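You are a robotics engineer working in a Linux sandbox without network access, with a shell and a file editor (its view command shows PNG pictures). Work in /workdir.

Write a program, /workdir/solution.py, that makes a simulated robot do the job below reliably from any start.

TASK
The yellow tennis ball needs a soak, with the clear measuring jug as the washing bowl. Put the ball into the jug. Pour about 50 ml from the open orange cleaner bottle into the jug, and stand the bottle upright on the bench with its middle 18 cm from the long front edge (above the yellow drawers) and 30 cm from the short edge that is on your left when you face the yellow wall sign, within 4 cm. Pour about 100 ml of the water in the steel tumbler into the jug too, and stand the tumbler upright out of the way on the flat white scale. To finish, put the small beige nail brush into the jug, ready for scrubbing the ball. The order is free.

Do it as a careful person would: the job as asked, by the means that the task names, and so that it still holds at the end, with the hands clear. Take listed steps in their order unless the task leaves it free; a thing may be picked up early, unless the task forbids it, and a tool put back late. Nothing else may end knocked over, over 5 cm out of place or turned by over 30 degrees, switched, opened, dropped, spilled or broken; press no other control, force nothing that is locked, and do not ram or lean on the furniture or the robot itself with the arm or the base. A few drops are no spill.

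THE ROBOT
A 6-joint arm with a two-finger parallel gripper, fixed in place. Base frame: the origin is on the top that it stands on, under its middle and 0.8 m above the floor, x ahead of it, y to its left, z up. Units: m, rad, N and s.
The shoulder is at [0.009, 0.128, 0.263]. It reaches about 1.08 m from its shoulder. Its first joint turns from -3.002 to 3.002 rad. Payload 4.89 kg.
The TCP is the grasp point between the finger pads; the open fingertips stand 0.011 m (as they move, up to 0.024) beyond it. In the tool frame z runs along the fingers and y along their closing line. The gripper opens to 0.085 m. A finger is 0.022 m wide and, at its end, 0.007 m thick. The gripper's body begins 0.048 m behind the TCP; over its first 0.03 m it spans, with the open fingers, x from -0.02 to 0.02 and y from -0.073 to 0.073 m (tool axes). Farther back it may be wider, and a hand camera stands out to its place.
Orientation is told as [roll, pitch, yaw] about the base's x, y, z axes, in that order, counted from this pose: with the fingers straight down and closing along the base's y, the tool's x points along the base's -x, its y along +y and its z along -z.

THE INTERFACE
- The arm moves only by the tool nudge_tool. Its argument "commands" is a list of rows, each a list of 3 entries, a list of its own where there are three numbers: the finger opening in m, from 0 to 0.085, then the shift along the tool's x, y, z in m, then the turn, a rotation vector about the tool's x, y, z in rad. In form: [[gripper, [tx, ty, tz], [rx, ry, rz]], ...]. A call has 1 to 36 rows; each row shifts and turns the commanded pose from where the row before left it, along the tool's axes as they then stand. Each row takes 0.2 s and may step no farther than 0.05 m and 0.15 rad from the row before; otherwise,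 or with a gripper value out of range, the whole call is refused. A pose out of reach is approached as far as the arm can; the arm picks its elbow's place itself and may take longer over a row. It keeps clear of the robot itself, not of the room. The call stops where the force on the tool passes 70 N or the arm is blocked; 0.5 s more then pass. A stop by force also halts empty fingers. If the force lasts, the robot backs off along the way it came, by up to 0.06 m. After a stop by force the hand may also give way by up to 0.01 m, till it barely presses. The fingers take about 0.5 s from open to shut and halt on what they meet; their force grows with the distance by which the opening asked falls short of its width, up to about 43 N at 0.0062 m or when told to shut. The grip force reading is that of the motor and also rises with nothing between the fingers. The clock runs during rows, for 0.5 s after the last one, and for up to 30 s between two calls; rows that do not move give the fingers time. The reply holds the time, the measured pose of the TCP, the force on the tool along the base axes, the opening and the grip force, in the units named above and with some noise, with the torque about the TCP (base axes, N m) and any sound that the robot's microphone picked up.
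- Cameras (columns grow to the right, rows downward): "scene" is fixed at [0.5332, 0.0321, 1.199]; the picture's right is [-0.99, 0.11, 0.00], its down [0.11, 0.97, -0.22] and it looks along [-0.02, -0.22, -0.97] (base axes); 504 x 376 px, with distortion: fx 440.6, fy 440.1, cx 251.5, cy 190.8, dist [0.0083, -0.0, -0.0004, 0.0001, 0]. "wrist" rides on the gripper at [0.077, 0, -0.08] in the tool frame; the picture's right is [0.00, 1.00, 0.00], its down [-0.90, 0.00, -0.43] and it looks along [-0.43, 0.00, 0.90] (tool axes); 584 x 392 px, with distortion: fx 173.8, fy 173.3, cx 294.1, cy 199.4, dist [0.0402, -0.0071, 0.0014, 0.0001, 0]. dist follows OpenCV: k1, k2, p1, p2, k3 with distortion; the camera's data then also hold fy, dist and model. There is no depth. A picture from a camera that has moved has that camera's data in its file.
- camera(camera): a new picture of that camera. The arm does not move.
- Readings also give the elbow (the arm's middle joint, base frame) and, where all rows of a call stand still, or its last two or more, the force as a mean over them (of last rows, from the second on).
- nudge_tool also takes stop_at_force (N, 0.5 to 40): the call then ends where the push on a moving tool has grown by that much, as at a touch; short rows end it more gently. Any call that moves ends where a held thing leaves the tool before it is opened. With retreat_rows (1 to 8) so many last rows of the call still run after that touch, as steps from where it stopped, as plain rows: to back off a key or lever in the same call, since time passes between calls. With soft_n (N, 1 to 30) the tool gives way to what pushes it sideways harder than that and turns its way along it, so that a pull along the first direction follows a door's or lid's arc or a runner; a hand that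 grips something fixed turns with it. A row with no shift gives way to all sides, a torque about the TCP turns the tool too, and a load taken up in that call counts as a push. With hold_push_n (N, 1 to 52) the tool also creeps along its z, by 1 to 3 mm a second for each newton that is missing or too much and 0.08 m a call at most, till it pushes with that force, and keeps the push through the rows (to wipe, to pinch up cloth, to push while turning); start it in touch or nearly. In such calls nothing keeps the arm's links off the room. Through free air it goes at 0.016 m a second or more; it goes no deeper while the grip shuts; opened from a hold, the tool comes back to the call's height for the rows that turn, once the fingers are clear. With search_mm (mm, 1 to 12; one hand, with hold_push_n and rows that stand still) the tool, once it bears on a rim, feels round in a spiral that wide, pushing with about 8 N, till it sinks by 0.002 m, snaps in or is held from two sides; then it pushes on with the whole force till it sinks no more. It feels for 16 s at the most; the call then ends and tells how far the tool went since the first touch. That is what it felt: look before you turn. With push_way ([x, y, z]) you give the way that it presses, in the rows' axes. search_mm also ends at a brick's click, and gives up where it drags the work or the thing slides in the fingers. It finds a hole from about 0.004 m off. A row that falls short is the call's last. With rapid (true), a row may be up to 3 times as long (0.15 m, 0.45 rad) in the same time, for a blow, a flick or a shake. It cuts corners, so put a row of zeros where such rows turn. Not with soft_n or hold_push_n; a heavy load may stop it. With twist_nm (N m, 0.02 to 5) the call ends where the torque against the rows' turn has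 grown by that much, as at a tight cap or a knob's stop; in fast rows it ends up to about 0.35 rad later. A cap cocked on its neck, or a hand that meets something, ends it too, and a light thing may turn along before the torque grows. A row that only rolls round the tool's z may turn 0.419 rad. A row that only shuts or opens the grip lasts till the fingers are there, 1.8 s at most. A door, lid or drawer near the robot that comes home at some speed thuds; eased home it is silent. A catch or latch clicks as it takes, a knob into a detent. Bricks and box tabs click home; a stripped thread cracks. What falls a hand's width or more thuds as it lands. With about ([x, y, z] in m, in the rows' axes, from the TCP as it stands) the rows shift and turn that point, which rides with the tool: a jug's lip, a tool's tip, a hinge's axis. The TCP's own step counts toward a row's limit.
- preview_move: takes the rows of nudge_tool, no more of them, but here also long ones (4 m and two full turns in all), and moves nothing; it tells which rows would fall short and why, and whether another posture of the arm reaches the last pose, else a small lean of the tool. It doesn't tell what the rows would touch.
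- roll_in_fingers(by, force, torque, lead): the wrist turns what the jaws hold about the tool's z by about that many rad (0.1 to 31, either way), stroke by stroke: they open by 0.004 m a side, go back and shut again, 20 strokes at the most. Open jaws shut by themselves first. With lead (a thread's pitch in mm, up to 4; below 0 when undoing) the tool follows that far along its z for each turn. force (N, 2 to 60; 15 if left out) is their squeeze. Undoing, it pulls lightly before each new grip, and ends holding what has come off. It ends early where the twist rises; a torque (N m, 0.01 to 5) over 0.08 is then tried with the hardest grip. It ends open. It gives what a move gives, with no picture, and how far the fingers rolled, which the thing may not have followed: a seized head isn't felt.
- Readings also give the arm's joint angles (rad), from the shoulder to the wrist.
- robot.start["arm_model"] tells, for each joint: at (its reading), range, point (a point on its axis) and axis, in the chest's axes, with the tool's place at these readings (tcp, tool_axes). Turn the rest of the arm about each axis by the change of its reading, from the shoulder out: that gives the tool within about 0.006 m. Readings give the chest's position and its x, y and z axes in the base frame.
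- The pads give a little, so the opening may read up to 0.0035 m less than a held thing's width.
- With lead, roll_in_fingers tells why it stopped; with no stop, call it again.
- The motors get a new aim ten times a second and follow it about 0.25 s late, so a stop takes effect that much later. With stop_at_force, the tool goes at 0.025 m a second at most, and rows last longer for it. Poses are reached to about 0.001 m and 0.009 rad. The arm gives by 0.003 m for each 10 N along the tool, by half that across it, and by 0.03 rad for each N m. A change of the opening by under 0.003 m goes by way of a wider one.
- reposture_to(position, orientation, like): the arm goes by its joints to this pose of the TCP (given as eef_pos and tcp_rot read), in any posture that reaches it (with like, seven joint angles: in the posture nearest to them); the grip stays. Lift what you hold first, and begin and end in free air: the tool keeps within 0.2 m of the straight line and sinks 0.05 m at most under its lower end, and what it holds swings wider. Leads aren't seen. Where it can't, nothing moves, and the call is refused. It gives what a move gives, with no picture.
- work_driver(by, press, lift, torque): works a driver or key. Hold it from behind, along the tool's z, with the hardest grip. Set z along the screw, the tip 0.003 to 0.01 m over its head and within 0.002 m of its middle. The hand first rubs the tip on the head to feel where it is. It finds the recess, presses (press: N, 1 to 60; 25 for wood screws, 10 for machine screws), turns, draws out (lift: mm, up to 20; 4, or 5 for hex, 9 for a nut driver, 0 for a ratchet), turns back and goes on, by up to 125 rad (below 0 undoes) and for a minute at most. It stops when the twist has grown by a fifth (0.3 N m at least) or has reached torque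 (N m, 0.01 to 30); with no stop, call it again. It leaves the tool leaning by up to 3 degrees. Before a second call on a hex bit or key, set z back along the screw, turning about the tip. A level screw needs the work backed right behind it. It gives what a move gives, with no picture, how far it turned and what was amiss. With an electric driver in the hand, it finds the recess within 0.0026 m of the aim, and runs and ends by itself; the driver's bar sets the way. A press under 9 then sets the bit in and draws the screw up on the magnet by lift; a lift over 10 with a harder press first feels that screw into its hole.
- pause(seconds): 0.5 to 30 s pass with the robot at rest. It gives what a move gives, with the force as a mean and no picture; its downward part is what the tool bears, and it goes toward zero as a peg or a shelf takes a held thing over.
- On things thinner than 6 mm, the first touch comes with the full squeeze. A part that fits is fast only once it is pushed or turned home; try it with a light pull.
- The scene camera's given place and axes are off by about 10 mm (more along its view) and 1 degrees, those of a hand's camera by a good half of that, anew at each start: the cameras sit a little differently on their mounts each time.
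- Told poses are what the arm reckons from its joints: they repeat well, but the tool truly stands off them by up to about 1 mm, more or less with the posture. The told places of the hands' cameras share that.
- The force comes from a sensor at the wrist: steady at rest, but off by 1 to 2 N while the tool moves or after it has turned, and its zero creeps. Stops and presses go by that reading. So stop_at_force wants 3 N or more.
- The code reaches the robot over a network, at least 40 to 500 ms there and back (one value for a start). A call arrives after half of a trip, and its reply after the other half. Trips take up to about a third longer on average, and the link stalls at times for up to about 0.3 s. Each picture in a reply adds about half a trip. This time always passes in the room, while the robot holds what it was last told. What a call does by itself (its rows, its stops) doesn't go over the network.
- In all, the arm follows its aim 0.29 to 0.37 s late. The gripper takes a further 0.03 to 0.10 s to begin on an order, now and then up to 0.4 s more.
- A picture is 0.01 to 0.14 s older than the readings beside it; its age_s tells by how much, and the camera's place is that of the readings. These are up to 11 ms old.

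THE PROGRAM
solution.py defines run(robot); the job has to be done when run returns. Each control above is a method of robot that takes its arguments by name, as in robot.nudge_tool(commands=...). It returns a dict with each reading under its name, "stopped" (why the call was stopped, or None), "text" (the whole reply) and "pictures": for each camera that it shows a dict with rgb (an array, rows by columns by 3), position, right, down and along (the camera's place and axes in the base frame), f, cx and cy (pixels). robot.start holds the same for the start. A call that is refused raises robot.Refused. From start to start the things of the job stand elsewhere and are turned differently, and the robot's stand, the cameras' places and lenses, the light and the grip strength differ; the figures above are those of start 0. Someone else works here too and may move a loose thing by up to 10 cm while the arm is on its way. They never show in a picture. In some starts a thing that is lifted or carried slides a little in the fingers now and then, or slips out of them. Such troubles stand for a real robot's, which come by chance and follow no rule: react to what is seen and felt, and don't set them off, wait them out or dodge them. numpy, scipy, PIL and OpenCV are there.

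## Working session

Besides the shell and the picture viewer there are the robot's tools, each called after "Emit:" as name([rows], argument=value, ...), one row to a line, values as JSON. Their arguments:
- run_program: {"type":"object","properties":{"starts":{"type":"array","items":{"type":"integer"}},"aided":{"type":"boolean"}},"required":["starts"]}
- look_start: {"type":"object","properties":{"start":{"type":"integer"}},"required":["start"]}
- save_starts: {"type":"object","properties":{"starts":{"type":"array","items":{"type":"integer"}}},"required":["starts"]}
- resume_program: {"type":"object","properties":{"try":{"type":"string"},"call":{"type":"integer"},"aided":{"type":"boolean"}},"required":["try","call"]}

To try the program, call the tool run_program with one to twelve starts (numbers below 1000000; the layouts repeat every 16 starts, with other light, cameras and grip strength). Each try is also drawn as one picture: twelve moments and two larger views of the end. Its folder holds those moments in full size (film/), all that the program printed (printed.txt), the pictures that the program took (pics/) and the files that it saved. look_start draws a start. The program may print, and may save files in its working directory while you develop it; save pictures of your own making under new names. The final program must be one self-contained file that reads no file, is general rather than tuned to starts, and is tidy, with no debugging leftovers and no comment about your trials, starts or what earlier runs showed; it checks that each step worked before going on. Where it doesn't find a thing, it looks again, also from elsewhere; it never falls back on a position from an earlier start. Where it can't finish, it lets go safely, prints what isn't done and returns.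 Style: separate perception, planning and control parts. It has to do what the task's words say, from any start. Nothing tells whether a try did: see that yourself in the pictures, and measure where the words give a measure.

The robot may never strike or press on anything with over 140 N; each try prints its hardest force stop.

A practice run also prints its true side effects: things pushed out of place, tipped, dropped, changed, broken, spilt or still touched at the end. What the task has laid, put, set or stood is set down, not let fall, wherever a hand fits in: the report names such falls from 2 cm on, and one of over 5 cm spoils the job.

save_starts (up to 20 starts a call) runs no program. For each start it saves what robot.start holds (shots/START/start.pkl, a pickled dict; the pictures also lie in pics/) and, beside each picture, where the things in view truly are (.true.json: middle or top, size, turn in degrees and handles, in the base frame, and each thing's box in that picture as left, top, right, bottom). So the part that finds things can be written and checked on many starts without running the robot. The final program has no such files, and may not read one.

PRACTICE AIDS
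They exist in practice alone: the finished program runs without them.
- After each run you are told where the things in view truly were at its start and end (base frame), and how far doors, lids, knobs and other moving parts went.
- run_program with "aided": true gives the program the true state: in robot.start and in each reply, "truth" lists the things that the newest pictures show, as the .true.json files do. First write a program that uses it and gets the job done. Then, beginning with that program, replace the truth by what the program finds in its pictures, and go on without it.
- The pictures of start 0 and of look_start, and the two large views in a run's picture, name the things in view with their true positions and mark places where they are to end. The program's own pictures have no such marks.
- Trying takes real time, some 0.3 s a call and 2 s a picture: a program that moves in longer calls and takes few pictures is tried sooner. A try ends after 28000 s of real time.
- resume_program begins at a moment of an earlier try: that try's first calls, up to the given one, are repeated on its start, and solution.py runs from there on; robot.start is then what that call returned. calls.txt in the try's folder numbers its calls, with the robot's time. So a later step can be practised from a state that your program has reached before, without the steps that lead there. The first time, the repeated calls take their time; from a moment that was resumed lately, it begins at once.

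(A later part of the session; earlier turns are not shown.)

Emit:
run_program(starts=[100,101,102,103,104,105,106,107,108,109,110,111])

```text
start 100: the program ran to its end; ended at 668 s after 327 calls; force stops 0; side effects: none; picture: runs/034_start100/film.png
truly, at the start (base frame, m): tennis ball middle [0.591, 0.075, 0.033], turned 47.0 degrees; measuring jug middle [0.77, -0.035, 0.073], turned 90.0 degrees; cleaner bottle middle [0.593, -0.068, 0.124], turned 17.0 degrees; cleaning bench top top [0.58, -0.24, 0.0], turned 90.0 degrees; steel tumbler middle [0.476, -0.078, 0.053], turned 102.0 degrees; kitchen scale pan top [0.4, -0.518, 0.018], turned -180.0 degrees; nail brush middle [0.269, 0.066, 0.017], turned -52.0 degrees
truly, at the end (base frame, m): tennis ball middle [0.769, -0.05, 0.037], turned 47.0 degrees; measuring jug middle [0.77, -0.035, 0.073], turned 90.0 degrees; cleaner bottle middle [0.972, -0.044, 0.124], turned -122.0 degrees; cleaning bench top top [0.58, -0.24, 0.0], turned 90.0 degrees; steel tumbler middle [0.399, -0.513, 0.071], turned 112.0 degrees; kitchen scale pan top [0.4, -0.518, 0.018], turned -180.0 degrees; nail brush middle [0.2, 0.077, 0.017], turned -51.0 degrees; kitchen scale tare button middle [0.345, -0.414, 0.019], slid to -0.0 (shut 0.0, open 0.002); kitchen scale middle [0.4, -0.5, 0.009], turned -180.0 degrees; short two and a half kilo dumbbell middle [0.28, -0.26, 0.059], turned -180.0 degrees; short five kilo dumbbell middle [0.52, -0.26, 0.073], turned -180.0 degrees; dial middle [0.08, -0.53, 0.048], turned to 0.0 degrees (shut 0.0, open 355.0)
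truly, parts that move: kitchen scale tare button slides from 0 (shut) to 2 (open) mm: -0 at the start, -0 to -0 on the way, -0 at the end; bench wipes pack lid turns from 0 (shut) to 150 (open) degrees: -0 at the start, -0 to -0 on the way, -0 at the end; spray bottle trigger turns from 0 (shut) to 20 (open) degrees: -0 at the start, -0 to -0 on the way, -0 at the end; dial turns from 0 (shut) to 355 (open) degrees: 0 at the start, 0 to 0 on the way, 0 at the end; right bench drawer slides from 0 (shut) to 360 (open) mm: 0 at the start, 0 to 0 on the way, 0 at the end; middle bench drawer slides from 0 (shut) to 360 (open) mm: 0 at the start, 0 to 0 on the way, 0 at the end
Poured about 46 ml of cleaner.
Poured about 98 ml of water.
Trying again, since the brush does not show where it was.
Not done: put the brush in, since there is no room to take the brush.

start 101: the program ran to its end; ended at 736 s after 388 calls; force stops 0; side effects: none; picture: runs/034_start101/film.png
truly, at the start (base frame, m): tennis ball middle [0.812, 0.104, 0.033], turned -92.0 degrees; measuring jug middle [0.77, -0.035, 0.073], turned 90.0 degrees; cleaner bottle middle [0.583, -0.069, 0.124], turned 118.0 degrees; cleaning bench top top [0.58, -0.24, 0.0], turned 90.0 degrees; steel tumbler middle [0.429, 0.036, 0.053], turned 85.0 degrees; kitchen scale pan top [0.4, -0.518, 0.018], turned -180.0 degrees; nail brush middle [0.276, 0.051, 0.017], turned 47.0 degrees; short five kilo dumbbell middle [0.52, -0.26, 0.073], turned -180.0 degrees
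truly, at the end (base frame, m): tennis ball middle [0.77, -0.067, 0.037], turned -104.0 degrees; measuring jug middle [0.77, -0.035, 0.073], turned 90.0 degrees; cleaner bottle middle [0.975, -0.046, 0.124], turned -115.0 degrees; cleaning bench top top [0.58, -0.24, 0.0], turned 90.0 degrees; steel tumbler middle [0.401, -0.514, 0.071], turned -125.0 degrees; kitchen scale pan top [0.4, -0.518, 0.018], turned -180.0 degrees; nail brush middle [0.771, -0.038, 0.085], turned 87.0 degrees; spray bottle trigger middle [0.72, -0.483, 0.225], turned to -0.0 degrees (shut 0.0, open 20.0); kitchen scale tare button middle [0.345, -0.414, 0.019], slid to -0.0 (shut 0.0, open 0.002); short five kilo dumbbell middle [0.52, -0.26, 0.073], turned -180.0 degrees; kitchen scale middle [0.4, -0.5, 0.009], turned -180.0 degrees; short two and a half kilo dumbbell middle [0.28, -0.26, 0.059], turned -180.0 degrees; surface spray bottle middle [0.72, -0.52, 0.135], turned -90.0 degrees
truly, parts that move: kitchen scale tare button slides from 0 (shut) to 2 (open) mm: -0 at the start, -0 to -0 on the way, -0 at the end; dial turns from 0 (shut) to 355 (open) degrees: 0 at the start, 0 to 0 on the way, 0 at the end; bench wipes pack lid turns from 0 (shut) to 150 (open) degrees: -0 at the start, -0 to -0 on the way, -0 at the end; spray bottle trigger turns from 0 (shut) to 20 (open) degrees: -0 at the start, -0 to -0 on the way, -0 at the end; middle bench drawer slides from 0 (shut) to 360 (open) mm: 0 at the start, 0 to 0 on the way, 0 at the end; left bench drawer slides from 0 (shut) to 360 (open) mm: 0 at the start, 0 to 0 on the way, 0 at the end; right bench drawer slides from 0 (shut) to 360 (open) mm: 0 at the start, 0 to 0 on the way, 0 at the end
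Poured about 47 ml of cleaner.
Poured about 97 ml of water.
Trying again, since the brush slipped out of the fingers.
Trying again, since the brush does not show where it was.
The job is done.

start 102: the program ran to its end; ended at 681 s after 309 calls; force stops 0; side effects: none; picture: runs/034_start102/film.png
truly, at the start (base frame, m): tennis ball middle [0.599, 0.073, 0.033], turned -124.0 degrees; measuring jug middle [0.77, -0.035, 0.073], turned 90.0 degrees; cleaner bottle middle [0.588, -0.053, 0.124], turned -149.0 degrees; cleaning bench top top [0.58, -0.24, 0.0], turned 90.0 degrees; steel tumbler middle [0.458, -0.071, 0.053], turned 80.0 degrees; kitchen scale pan top [0.4, -0.518, 0.018], turned -180.0 degrees; nail brush middle [0.433, 0.113, 0.017], turned -153.0 degrees; spray bottle trigger middle [0.72, -0.483, 0.225], turned to -0.0 degrees (shut 0.0, open 20.0); short five kilo dumbbell middle [0.52, -0.26, 0.073], turned -180.0 degrees; kitchen scale tare button middle [0.345, -0.414, 0.019], slid to -0.0 (shut 0.0, open 0.002); short two and a half kilo dumbbell middle [0.28, -0.26, 0.059], turned -180.0 degrees; kitchen scale middle [0.4, -0.5, 0.009], turned -180.0 degrees
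truly, at the end (base frame, m): tennis ball middle [0.768, -0.051, 0.037], turned -124.0 degrees; measuring jug middle [0.77, -0.035, 0.073], turned 90.0 degrees; cleaner bottle middle [0.975, -0.042, 0.124], turned 60.0 degrees; cleaning bench top top [0.58, -0.24, 0.0], turned 90.0 degrees; steel tumbler middle [0.4, -0.515, 0.071], turned 79.0 degrees; kitchen scale pan top [0.4, -0.518, 0.018], turned 180.0 degrees; nail brush middle [0.774, -0.049, 0.087], turned 61.0 degrees; kitchen scale tare button middle [0.345, -0.414, 0.019], slid to -0.0 (shut 0.0, open 0.002); kitchen scale middle [0.4, -0.5, 0.009], turned 180.0 degrees; short two and a half kilo dumbbell middle [0.28, -0.26, 0.059], turned -180.0 degrees; dial middle [0.08, -0.53, 0.048], turned to 0.0 degrees (shut 0.0, open 355.0); short five kilo dumbbell middle [0.52, -0.26, 0.073], turned -180.0 degrees; kitchen timer middle [0.08, -0.53, 0.017], turned -180.0 degrees
truly, parts that move: spray bottle trigger turns from 0 (shut) to 20 (open) degrees: -0 at the start, -0 to -0 on the way, -0 at the end; kitchen scale tare button slides from 0 (shut) to 2 (open) mm: -0 at the start, -0 to -0 on the way, -0 at the end; dial turns from 0 (shut) to 355 (open) degrees: 0 at the start, 0 to 0 on the way, 0 at the end; middle bench drawer slides from 0 (shut) to 360 (open) mm: 0 at the start, 0 to 0 on the way, 0 at the end; right bench drawer slides from 0 (shut) to 360 (open) mm: 0 at the start, 0 to 0 on the way, 0 at the end
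Poured about 52 ml of cleaner.
Poured about 98 ml of water.
Trying again, since the jug does not show where it was.
The job is done.

start 103: the program ran to its end; ended at 615 s after 323 calls; force stops 0; side effects: none; picture: runs/034_start103/film.png
truly, at the start (base frame, m): tennis ball middle [0.618, 0.057, 0.033], turned 105.0 degrees; measuring jug middle [0.776, -0.036, 0.073], turned -76.0 degrees; cleaner bottle middle [0.584, -0.083, 0.124], turned -177.0 degrees; cleaning bench top top [0.58, -0.24, 0.0], turned 90.0 degrees; steel tumbler middle [0.33, -0.041, 0.053], turned -42.0 degrees; kitchen scale pan top [0.4, -0.518, 0.018], turned -180.0 degrees; nail brush middle [0.474, -0.046, 0.017], turned 125.0 degrees
truly, at the end (base frame, m): tennis ball middle [0.772, -0.021, 0.037], turned 105.0 degrees; measuring jug middle [0.776, -0.036, 0.073], turned -76.0 degrees; cleaner bottle middle [0.98, -0.039, 0.124], turned 58.0 degrees; cleaning bench top top [0.58, -0.24, 0.0], turned 90.0 degrees; steel tumbler middle [0.401, -0.518, 0.071], turned 19.0 degrees; kitchen scale pan top [0.4, -0.518, 0.018], turned 180.0 degrees; nail brush middle [0.772, -0.026, 0.087], turned 130.0 degrees; kitchen scale tare button middle [0.345, -0.414, 0.019], slid to -0.0 (shut 0.0, open 0.002); kitchen scale middle [0.4, -0.5, 0.009], turned 180.0 degrees; short two and a half kilo dumbbell middle [0.28, -0.26, 0.059], turned -180.0 degrees; short five kilo dumbbell middle [0.52, -0.26, 0.073], turned -180.0 degrees; dial middle [0.08, -0.53, 0.048], turned to 0.0 degrees (shut 0.0, open 355.0)
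truly, parts that move: kitchen scale tare button slides from 0 (shut) to 2 (open) mm: -0 at the start, -0 to -0 on the way, -0 at the end; bench wipes pack lid turns from 0 (shut) to 150 (open) degrees: -0 at the start, -0 to -0 on the way, -0 at the end; spray bottle trigger turns from 0 (shut) to 20 (open) degrees: -0 at the start, -0 to -0 on the way, -0 at the end; dial turns from 0 (shut) to 355 (open) degrees: 0 at the start, 0 to 0 on the way, 0 at the end
Poured about 50 ml of cleaner.
Poured about 100 ml of water.
The job is done.

start 104: the program ran to its end; ended at 634 s after 293 calls; force stops 0; side effects: none; picture: runs/034_start104/film.png
truly, at the start (base frame, m): tennis ball middle [0.544, 0.101, 0.033], turned -47.0 degrees; measuring jug middle [0.72, -0.035, 0.073], turned 90.0 degrees; cleaner bottle middle [0.546, -0.091, 0.124], turned 106.0 degrees; cleaning bench top top [0.53, -0.24, 0.0], turned 90.0 degrees; steel tumbler middle [0.442, -0.05, 0.053], turned 162.0 degrees; kitchen scale pan top [0.35, -0.518, 0.018], turned -180.0 degrees; nail brush middle [0.256, 0.049, 0.017], turned -88.0 degrees; spray bottle trigger middle [0.67, -0.483, 0.225], turned to -0.0 degrees (shut 0.0, open 20.0); short five kilo dumbbell middle [0.47, -0.26, 0.073], turned -180.0 degrees; surface spray bottle middle [0.67, -0.52, 0.135], turned -90.0 degrees
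truly, at the end (base frame, m): tennis ball middle [0.72, -0.066, 0.037], turned -34.0 degrees; measuring jug middle [0.72, -0.035, 0.073], turned 90.0 degrees; cleaner bottle middle [0.923, -0.043, 0.124], turned 65.0 degrees; cleaning bench top top [0.53, -0.24, 0.0], turned 90.0 degrees; steel tumbler middle [0.351, -0.515, 0.071], turned -178.0 degrees; kitchen scale pan top [0.35, -0.518, 0.018], turned -180.0 degrees; nail brush middle [0.716, -0.048, 0.084], turned -84.0 degrees; spray bottle trigger middle [0.67, -0.483, 0.225], turned to -0.0 degrees (shut 0.0, open 20.0); kitchen scale tare button middle [0.295, -0.414, 0.019], slid to -0.0 (shut 0.0, open 0.002); short five kilo dumbbell middle [0.47, -0.26, 0.073], turned -180.0 degrees; kitchen scale middle [0.35, -0.5, 0.009], turned -180.0 degrees; short two and a half kilo dumbbell middle [0.23, -0.26, 0.059], turned -180.0 degrees; surface spray bottle middle [0.67, -0.52, 0.135], turned -90.0 degrees
truly, parts that move: spray bottle trigger turns from 0 (shut) to 20 (open) degrees: -0 at the start, -0 to -0 on the way, -0 at the end; kitchen scale tare button slides from 0 (shut) to 2 (open) mm: -0 at the start, -0 to -0 on the way, -0 at the end; dial turns from 0 (shut) to 355 (open) degrees: 0 at the start, 0 to 0 on the way, 0 at the end; right bench drawer slides from 0 (shut) to 360 (open) mm: 0 at the start, 0 to 0 on the way, 0 at the end; middle bench drawer slides from 0 (shut) to 360 (open) mm: 0 at the start, 0 to 0 on the way, 0 at the end; bench wipes pack lid turns from 0 (shut) to 150 (open) degrees: -0 at the start, -0 to -0 on the way, -0 at the end
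Poured about 52 ml of cleaner.
Poured about 96 ml of water.
The job is done.

start 105: the program ran to its end; ended at 562 s after 295 calls; force stops 0; side effects: none; picture: runs/034_start105/film.png
truly, at the start (base frame, m): tennis ball middle [0.528, 0.101, 0.033], turned 157.0 degrees; measuring jug middle [0.77, -0.035, 0.073], turned 90.0 degrees; cleaner bottle middle [0.6, -0.08, 0.124], turned 90.0 degrees; cleaning bench top top [0.58, -0.24, 0.0], turned 90.0 degrees; steel tumbler middle [0.279, 0.051, 0.053], turned 126.0 degrees; kitchen scale pan top [0.4, -0.518, 0.018], turned -180.0 degrees; nail brush middle [0.506, -0.028, 0.017], turned -143.0 degrees; short two and a half kilo dumbbell middle [0.28, -0.26, 0.059], turned -180.0 degrees; kitchen scale tare button middle [0.345, -0.414, 0.019], slid to -0.0 (shut 0.0, open 0.002); short five kilo dumbbell middle [0.52, -0.26, 0.073], turned -180.0 degrees; kitchen scale middle [0.4, -0.5, 0.009], turned -180.0 degrees; spray bottle trigger middle [0.72, -0.483, 0.225], turned to -0.0 degrees (shut 0.0, open 20.0)
truly, at the end (base frame, m): tennis ball middle [0.767, -0.047, 0.037], turned 157.0 degrees; measuring jug middle [0.77, -0.035, 0.073], turned 90.0 degrees; cleaner bottle middle [0.974, -0.042, 0.124], turned -125.0 degrees; cleaning bench top top [0.58, -0.24, 0.0], turned 90.0 degrees; steel tumbler middle [0.401, -0.514, 0.071], turned -165.0 degrees; kitchen scale pan top [0.4, -0.518, 0.018], turned -180.0 degrees; nail brush middle [0.762, -0.04, 0.086], turned -142.0 degrees; spray bottle trigger middle [0.72, -0.483, 0.225], turned to -0.0 degrees (shut 0.0, open 20.0); kitchen scale tare button middle [0.345, -0.414, 0.019], slid to -0.0 (shut 0.0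, open 0.002); short five kilo dumbbell middle [0.52, -0.26, 0.073], turned -180.0 degrees; kitchen scale middle [0.4, -0.5, 0.009], turned -180.0 degrees; short two and a half kilo dumbbell middle [0.28, -0.26, 0.059], turned -180.0 degrees; surface spray bottle middle [0.72, -0.52, 0.135], turned -90.0 degrees
truly, parts that move: kitchen scale tare button slides from 0 (shut) to 2 (open) mm: -0 at the start, -0 to -0 on the way, -0 at the end; spray bottle trigger turns from 0 (shut) to 20 (open) degrees: -0 at the start, -0 to -0 on the way, -0 at the end; bench wipes pack lid turns from 0 (shut) to 150 (open) degrees: -0 at the start, -0 to -0 on the way, -0 at the end; dial turns from 0 (shut) to 355 (open) degrees: 0 at the start, 0 to 0 on the way, 0 at the end
Poured about 46 ml of cleaner.
Poured about 97 ml of water.
The job is done.

start 106: the program ran to its end; ended at 659 s after 345 calls; force stops 0; side effects: none; picture: runs/034_start106/film.png
truly, at the start (base frame, m): tennis ball middle [0.601, 0.072, 0.033], turned -172.0 degrees; measuring jug middle [0.72, -0.035, 0.073], turned 90.0 degrees; cleaner bottle middle [0.55, -0.08, 0.124], turned 90.0 degrees; cleaning bench top top [0.53, -0.24, 0.0], turned 90.0 degrees; steel tumbler middle [0.344, 0.062, 0.053], turned 74.0 degrees; kitchen scale pan top [0.35, -0.518, 0.018], turned -180.0 degrees; nail brush middle [0.457, -0.098, 0.017], turned -86.0 degrees; spray bottle trigger middle [0.67, -0.483, 0.225], turned to -0.0 degrees (shut 0.0, open 20.0); short five kilo dumbbell middle [0.47, -0.26, 0.073], turned -180.0 degrees
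truly, at the end (base frame, m): tennis ball middle [0.72, -0.067, 0.037], turned -175.0 degrees; measuring jug middle [0.72, -0.036, 0.073], turned 90.0 degrees; cleaner bottle middle [0.929, -0.041, 0.124], turned -111.0 degrees; cleaning bench top top [0.53, -0.24, 0.0], turned 90.0 degrees; steel tumbler middle [0.352, -0.516, 0.071], turned -156.0 degrees; kitchen scale pan top [0.35, -0.518, 0.018], turned 180.0 degrees; nail brush middle [0.72, -0.04, 0.087], turned -98.0 degrees; spray bottle trigger middle [0.67, -0.483, 0.225], turned to -0.0 degrees (shut 0.0, open 20.0); kitchen scale tare button middle [0.295, -0.414, 0.019], slid to -0.0 (shut 0.0, open 0.002); short five kilo dumbbell middle [0.47, -0.26, 0.073], turned -180.0 degrees; kitchen scale middle [0.35, -0.5, 0.009], turned 180.0 degrees; short two and a half kilo dumbbell middle [0.23, -0.26, 0.059], turned -180.0 degrees; surface spray bottle middle [0.67, -0.52, 0.135], turned -90.0 degrees
truly, parts that move: spray bottle trigger turns from 0 (shut) to 20 (open) degrees: -0 at the start, -0 to -0 on the way, -0 at the end; kitchen scale tare button slides from 0 (shut) to 2 (open) mm: -0 at the start, -0 to -0 on the way, -0 at the end; dial turns from 0 (shut) to 355 (open) degrees: 0 at the start, 0 to 0 on the way, 0 at the end
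Trying again, since the bottle does not show where it was.
Poured about 52 ml of cleaner.
Poured about 103 ml of water.
The job is done.

start 107: the program ran to its end; ended at 616 s after 295 calls; force stops 0; side effects: none; picture: runs/034_start107/film.png
truly, at the start (base frame, m): tennis ball middle [0.782, 0.11, 0.033], turned 16.0 degrees; measuring jug middle [0.771, -0.055, 0.073], turned 32.0 degrees; cleaner bottle middle [0.585, -0.08, 0.124], turned 104.0 degrees; cleaning bench top top [0.58, -0.24, 0.0], turned 90.0 degrees; steel tumbler middle [0.375, 0.047, 0.053], turned 173.0 degrees; kitchen scale pan top [0.4, -0.518, 0.018], turned -180.0 degrees; nail brush middle [0.601, 0.063, 0.017], turned 174.0 degrees; short five kilo dumbbell middle [0.52, -0.26, 0.073], turned -180.0 degrees
truly, at the end (base frame, m): tennis ball middle [0.761, -0.062, 0.037], turned 15.0 degrees; measuring jug middle [0.771, -0.055, 0.073], turned 32.0 degrees; cleaner bottle middle [0.981, -0.043, 0.124], turned 55.0 degrees; cleaning bench top top [0.58, -0.24, 0.0], turned 90.0 degrees; steel tumbler middle [0.404, -0.513, 0.071], turned -47.0 degrees; kitchen scale pan top [0.4, -0.518, 0.018], turned -180.0 degrees; nail brush middle [0.756, -0.061, 0.087], turned 170.0 degrees; kitchen scale tare button middle [0.345, -0.414, 0.019], slid to -0.0 (shut 0.0, open 0.002); kitchen scale middle [0.4, -0.5, 0.009], turned -180.0 degrees; short two and a half kilo dumbbell middle [0.28, -0.26, 0.059], turned -180.0 degrees; spray bottle trigger middle [0.72, -0.483, 0.225], turned to -0.0 degrees (shut 0.0, open 20.0); dial middle [0.08, -0.53, 0.048], turned to 0.0 degrees (shut 0.0, open 355.0); short five kilo dumbbell middle [0.52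, -0.26, 0.073], turned -180.0 degrees; kitchen timer middle [0.08, -0.53, 0.017], turned -180.0 degrees
truly, parts that move: kitchen scale tare button slides from 0 (shut) to 2 (open) mm: -0 at the start, -0 to -0 on the way, -0 at the end; bench wipes pack lid turns from 0 (shut) to 150 (open) degrees: -0 at the start, -0 to -0 on the way, -0 at the end; dial turns from 0 (shut) to 355 (open) degrees: 0 at the start, 0 to 0 on the way, 0 at the end; spray bottle trigger turns from 0 (shut) to 20 (open) degrees: -0 at the start, -0 to -0 on the way, -0 at the end; middle bench drawer slides from 0 (shut) to 360 (open) mm: 0 at the start, 0 to 0 on the way, 0 at the end; left bench drawer slides from 0 (shut) to 360 (open) mm: 0 at the start, 0 to 0 on the way, 0 at the end; right bench drawer slides from 0 (shut) to 360 (open) mm: 0 at the start, 0 to 0 on the way, 0 at the end
Poured about 46 ml of cleaner.
Poured about 98 ml of water.
The job is done.

start 108: the program ran to its end; ended at 604 s after 333 calls; force stops 0; side effects: none; picture: runs/034_start108/film.png
truly, at the start (base frame, m): tennis ball middle [0.581, 0.077, 0.033], turned 50.0 degrees; measuring jug middle [0.77, -0.035, 0.073], turned 90.0 degrees; cleaner bottle middle [0.6, -0.08, 0.124], turned 90.0 degrees; cleaning bench top top [0.58, -0.24, 0.0], turned 90.0 degrees; steel tumbler middle [0.406, -0.015, 0.053], turned -149.0 degrees; kitchen scale pan top [0.4, -0.518, 0.018], turned -180.0 degrees; nail brush middle [0.513, -0.047, 0.017], turned -77.0 degrees
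truly, at the end (base frame, m): tennis ball middle [0.769, -0.048, 0.037], turned 50.0 degrees; measuring jug middle [0.77, -0.035, 0.073], turned 90.0 degrees; cleaner bottle middle [0.977, -0.041, 0.124], turned -116.0 degrees; cleaning bench top top [0.58, -0.24, 0.0], turned 90.0 degrees; steel tumbler middle [0.401, -0.513, 0.071], turned 11.0 degrees; kitchen scale pan top [0.4, -0.518, 0.018], turned -180.0 degrees; nail brush middle [0.764, -0.055, 0.087], turned -77.0 degrees; kitchen scale tare button middle [0.345, -0.414, 0.019], slid to -0.0 (shut 0.0, open 0.002); kitchen scale middle [0.4, -0.5, 0.009], turned -180.0 degrees; short two and a half kilo dumbbell middle [0.28, -0.26, 0.059], turned -180.0 degrees; dial middle [0.08, -0.53, 0.048], turned to 0.0 degrees (shut 0.0, open 355.0); spray bottle trigger middle [0.72, -0.483, 0.225], turned to -0.0 degrees (shut 0.0, open 20.0); short five kilo dumbbell middle [0.52, -0.26, 0.073], turned -180.0 degrees; kitchen timer middle [0.08, -0.53, 0.017], turned -180.0 degrees
truly, parts that move: kitchen scale tare button slides from 0 (shut) to 2 (open) mm: -0 at the start, -0 to -0 on the way, -0 at the end; dial turns from 0 (shut) to 355 (open) degrees: 0 at the start, 0 to 0 on the way, 0 at the end; bench wipes pack lid turns from 0 (shut) to 150 (open) degrees: -0 at the start, -0 to -0 on the way, -0 at the end; spray bottle trigger turns from 0 (shut) to 20 (open) degrees: -0 at the start, -0 to -0 on the way, -0 at the end
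Poured about 53 ml of cleaner.
Poured about 95 ml of water.
Trying again, since the fingers missed the ball.
The job is done.

start 109: the program ran to its end; ended at 767 s after 363 calls; force stops 0; side effects: none; picture: runs/034_start109/film.png
truly, at the start (base frame, m): tennis ball middle [0.6, 0.064, 0.033], turned 138.0 degrees; measuring jug middle [0.755, -0.046, 0.073], turned -93.0 degrees; cleaner bottle middle [0.6, -0.08, 0.124], turned 90.0 degrees; cleaning bench top top [0.58, -0.24, 0.0], turned 90.0 degrees; steel tumbler middle [0.298, -0.11, 0.053], turned -107.0 degrees; kitchen scale pan top [0.4, -0.518, 0.018], turned -180.0 degrees; nail brush middle [0.43, 0.078, 0.017], turned 47.0 degrees; short five kilo dumbbell middle [0.52, -0.26, 0.073], turned -180.0 degrees; short two and a half kilo dumbbell middle [0.28, -0.26, 0.059], turned -180.0 degrees
truly, at the end (base frame, m): tennis ball middle [0.755, -0.032, 0.037], turned 138.0 degrees; measuring jug middle [0.755, -0.046, 0.073], turned -93.0 degrees; cleaner bottle middle [0.982, -0.042, 0.124], turned -116.0 degrees; cleaning bench top top [0.58, -0.24, 0.0], turned 90.0 degrees; steel tumbler middle [0.402, -0.515, 0.071], turned -106.0 degrees; kitchen scale pan top [0.4, -0.518, 0.018], turned -180.0 degrees; nail brush middle [0.756, -0.033, 0.087], turned 49.0 degrees; kitchen scale tare button middle [0.345, -0.414, 0.019], slid to -0.0 (shut 0.0, open 0.002); kitchen scale middle [0.4, -0.5, 0.009], turned -180.0 degrees; short two and a half kilo dumbbell middle [0.28, -0.26, 0.059], turned -180.0 degrees; dial middle [0.08, -0.53, 0.048], turned to 0.0 degrees (shut 0.0, open 355.0); short five kilo dumbbell middle [0.52, -0.26, 0.073], turned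 -180.0 degrees; kitchen timer middle [0.08, -0.53, 0.017], turned -180.0 degrees
truly, parts that move: kitchen scale tare button slides from 0 (shut) to 2 (open) mm: -0 at the start, -0 to -0 on the way, -0 at the end; dial turns from 0 (shut) to 355 (open) degrees: 0 at the start, 0 to 0 on the way, 0 at the end; bench wipes pack lid turns from 0 (shut) to 150 (open) degrees: -0 at the start, -0 to -0 on the way, -0 at the end; spray bottle trigger turns from 0 (shut) to 20 (open) degrees: -0 at the start, -0 to -0 on the way, -0 at the end
Trying again, since the bottle hangs by its end.
Trying again, since the bottle does not show where it was.
Poured about 54 ml of cleaner.
Poured about 100 ml of water.
The job is done.

start 110: the program ran to its end; ended at 649 s after 322 calls; force stops 0; side effects: none; picture: runs/034_start110/film.png
truly, at the start (base frame, m): tennis ball middle [0.599, -0.186, 0.033], turned -118.0 degrees; measuring jug middle [0.72, -0.035, 0.073], turned 90.0 degrees; cleaner bottle middle [0.55, -0.08, 0.124], turned 90.0 degrees; cleaning bench top top [0.53, -0.24, 0.0], turned 90.0 degrees; steel tumbler middle [0.424, -0.073, 0.053], turned -43.0 degrees; kitchen scale pan top [0.35, -0.518, 0.018], turned -180.0 degrees; nail brush middle [0.473, 0.036, 0.017], turned -135.0 degrees
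truly, at the end (base frame, m): tennis ball middle [0.72, -0.05, 0.037], turned -118.0 degrees; measuring jug middle [0.72, -0.035, 0.073], turned 90.0 degrees; cleaner bottle middle [0.93, -0.045, 0.124], turned -111.0 degrees; cleaning bench top top [0.53, -0.24, 0.0], turned 90.0 degrees; steel tumbler middle [0.35, -0.515, 0.071], turned -43.0 degrees; kitchen scale pan top [0.35, -0.518, 0.018], turned -180.0 degrees; nail brush middle [0.72, -0.05, 0.087], turned -140.0 degrees; spray bottle trigger middle [0.67, -0.483, 0.225], turned to -0.0 degrees (shut 0.0, open 20.0); kitchen scale tare button middle [0.295, -0.414, 0.019], slid to -0.0 (shut 0.0, open 0.002); short five kilo dumbbell middle [0.47, -0.26, 0.073], turned -180.0 degrees; kitchen scale middle [0.35, -0.5, 0.009], turned -180.0 degrees; short two and a half kilo dumbbell middle [0.23, -0.26, 0.059], turned -180.0 degrees; surface spray bottle middle [0.67, -0.52, 0.135], turned -90.0 degrees
truly, parts that move: kitchen scale tare button slides from 0 (shut) to 2 (open) mm: -0 at the start, -0 to -0 on the way, -0 at the end; spray bottle trigger turns from 0 (shut) to 20 (open) degrees: -0 at the start, -0 to -0 on the way, -0 at the end; middle bench drawer slides from 0 (shut) to 360 (open) mm: 0 at the start, 0 to 0 on the way, 0 at the end; left bench drawer slides from 0 (shut) to 360 (open) mm: 0 at the start, 0 to 0 on the way, 0 at the end; right bench drawer slides from 0 (shut) to 360 (open) mm: 0 at the start, 0 to 0 on the way, 0 at the end; dial turns from 0 (shut) to 355 (open) degrees: 0 at the start, 0 to 0 on the way, 0 at the end
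Poured about 51 ml of cleaner.
Poured about 100 ml of water.
The job is done.

start 111: the program ran to its end; ended at 591 s after 322 calls; force stops 0; side effects: none; picture: runs/034_start111/film.png
truly, at the start (base frame, m): tennis ball middle [0.523, 0.054, 0.033], turned -21.0 degrees; measuring jug middle [0.72, -0.035, 0.073], turned 90.0 degrees; cleaner bottle middle [0.559, -0.079, 0.124], turned -125.0 degrees; cleaning bench top top [0.53, -0.24, 0.0], turned 90.0 degrees; steel tumbler middle [0.437, -0.066, 0.053], turned 178.0 degrees; kitchen scale pan top [0.35, -0.518, 0.018], turned -180.0 degrees; nail brush middle [0.243, -0.023, 0.017], turned -114.0 degrees; short five kilo dumbbell middle [0.47, -0.26, 0.073], turned -180.0 degrees; short two and a half kilo dumbbell middle [0.23, -0.26, 0.059], turned -180.0 degrees; kitchen scale tare button middle [0.295, -0.414, 0.019], slid to -0.0 (shut 0.0, open 0.002)
truly, at the end (base frame, m): tennis ball middle [0.715, -0.066, 0.037], turned -22.0 degrees; measuring jug middle [0.72, -0.036, 0.073], turned 90.0 degrees; cleaner bottle middle [0.926, -0.043, 0.124], turned 57.0 degrees; cleaning bench top top [0.53, -0.24, 0.0], turned 90.0 degrees; steel tumbler middle [0.351, -0.515, 0.071], turned 169.0 degrees; kitchen scale pan top [0.35, -0.518, 0.018], turned -180.0 degrees; nail brush middle [0.723, -0.041, 0.087], turned -111.0 degrees; spray bottle trigger middle [0.67, -0.483, 0.225], turned to -0.0 degrees (shut 0.0, open 20.0); kitchen scale tare button middle [0.295, -0.414, 0.019], slid to -0.0 (shut 0.0, open 0.002); short five kilo dumbbell middle [0.47, -0.26, 0.073], turned -180.0 degrees; kitchen scale middle [0.35, -0.5, 0.009], turned -180.0 degrees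; short two and a half kilo dumbbell middle [0.23, -0.26, 0.059], turned -180.0 degrees; surface spray bottle middle [0.67, -0.52, 0.135], turned -90.0 degrees
truly, parts that move: kitchen scale tare button slides from 0 (shut) to 2 (open) mm: -0 at the start, -0 to -0 on the way, -0 at the end; spray bottle trigger turns from 0 (shut) to 20 (open) degrees: -0 at the start, -0 to -0 on the way, -0 at the end; middle bench drawer slides from 0 (shut) to 360 (open) mm: 0 at the start, 0 to 0 on the way, 0 at the end; left bench drawer slides from 0 (shut) to 360 (open) mm: 0 at the start, 0 to 0 on the way, 0 at the end; dial turns from 0 (shut) to 355 (open) degrees: 0 at the start, 0 to 0 on the way, 0 at the end; right bench drawer slides from 0 (shut) to 360 (open) mm: 0 at the start, 0 to 0 on the way, 0 at the end; bench wipes pack lid turns from 0 (shut) to 150 (open) degrees: -0 at the start, -0 to -0 on the way, -0 at the end
Poured about 52 ml of cleaner.
Poured about 99 ml of water.
The job is done.
```

```bash
cd /workdir && md5sum solution.py && wc -l solution.py src/*.py && ls runs | tail -15 && ls runs/034_start100 runs/034_start100/film && cat runs/034_start100/printed.txt
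```

```text
8c96ea3e7a0eb24c5edb777f99936ffd  solution.py
  2196 solution.py
   136 src/a_geom.py
   146 src/b_view.py
   185 src/c_bench.py
   315 src/d_things.py
   251 src/e_held.py
   518 src/g_plan.py
   162 src/h_ctrl.py
   157 src/j_scout.py
   326 src/k_job.py
  4392 total
033_start40
033_start47
033_start9
034_start100
034_start101
034_start102
034_start103
034_start104
034_start105
034_start106
034_start107
034_start108
034_start109
034_start110
034_start111
runs/034_start100:
calls.txt
film
film.png
pics
printed.txt
solution.py

runs/034_start100/film:
00_0s.png
01_33s.png
02_68s.png
03_100s.png
04_129s.png
05_169s.png
06_219s.png
07_280s.png
08_354s.png
09_443s.png
10_549s.png
11_668s.png
Poured about 46 ml of cleaner.
Poured about 98 ml of water.
Trying again, since the brush does not show where it was.
Not done: put the brush in, since there is no room to take the brush.
```

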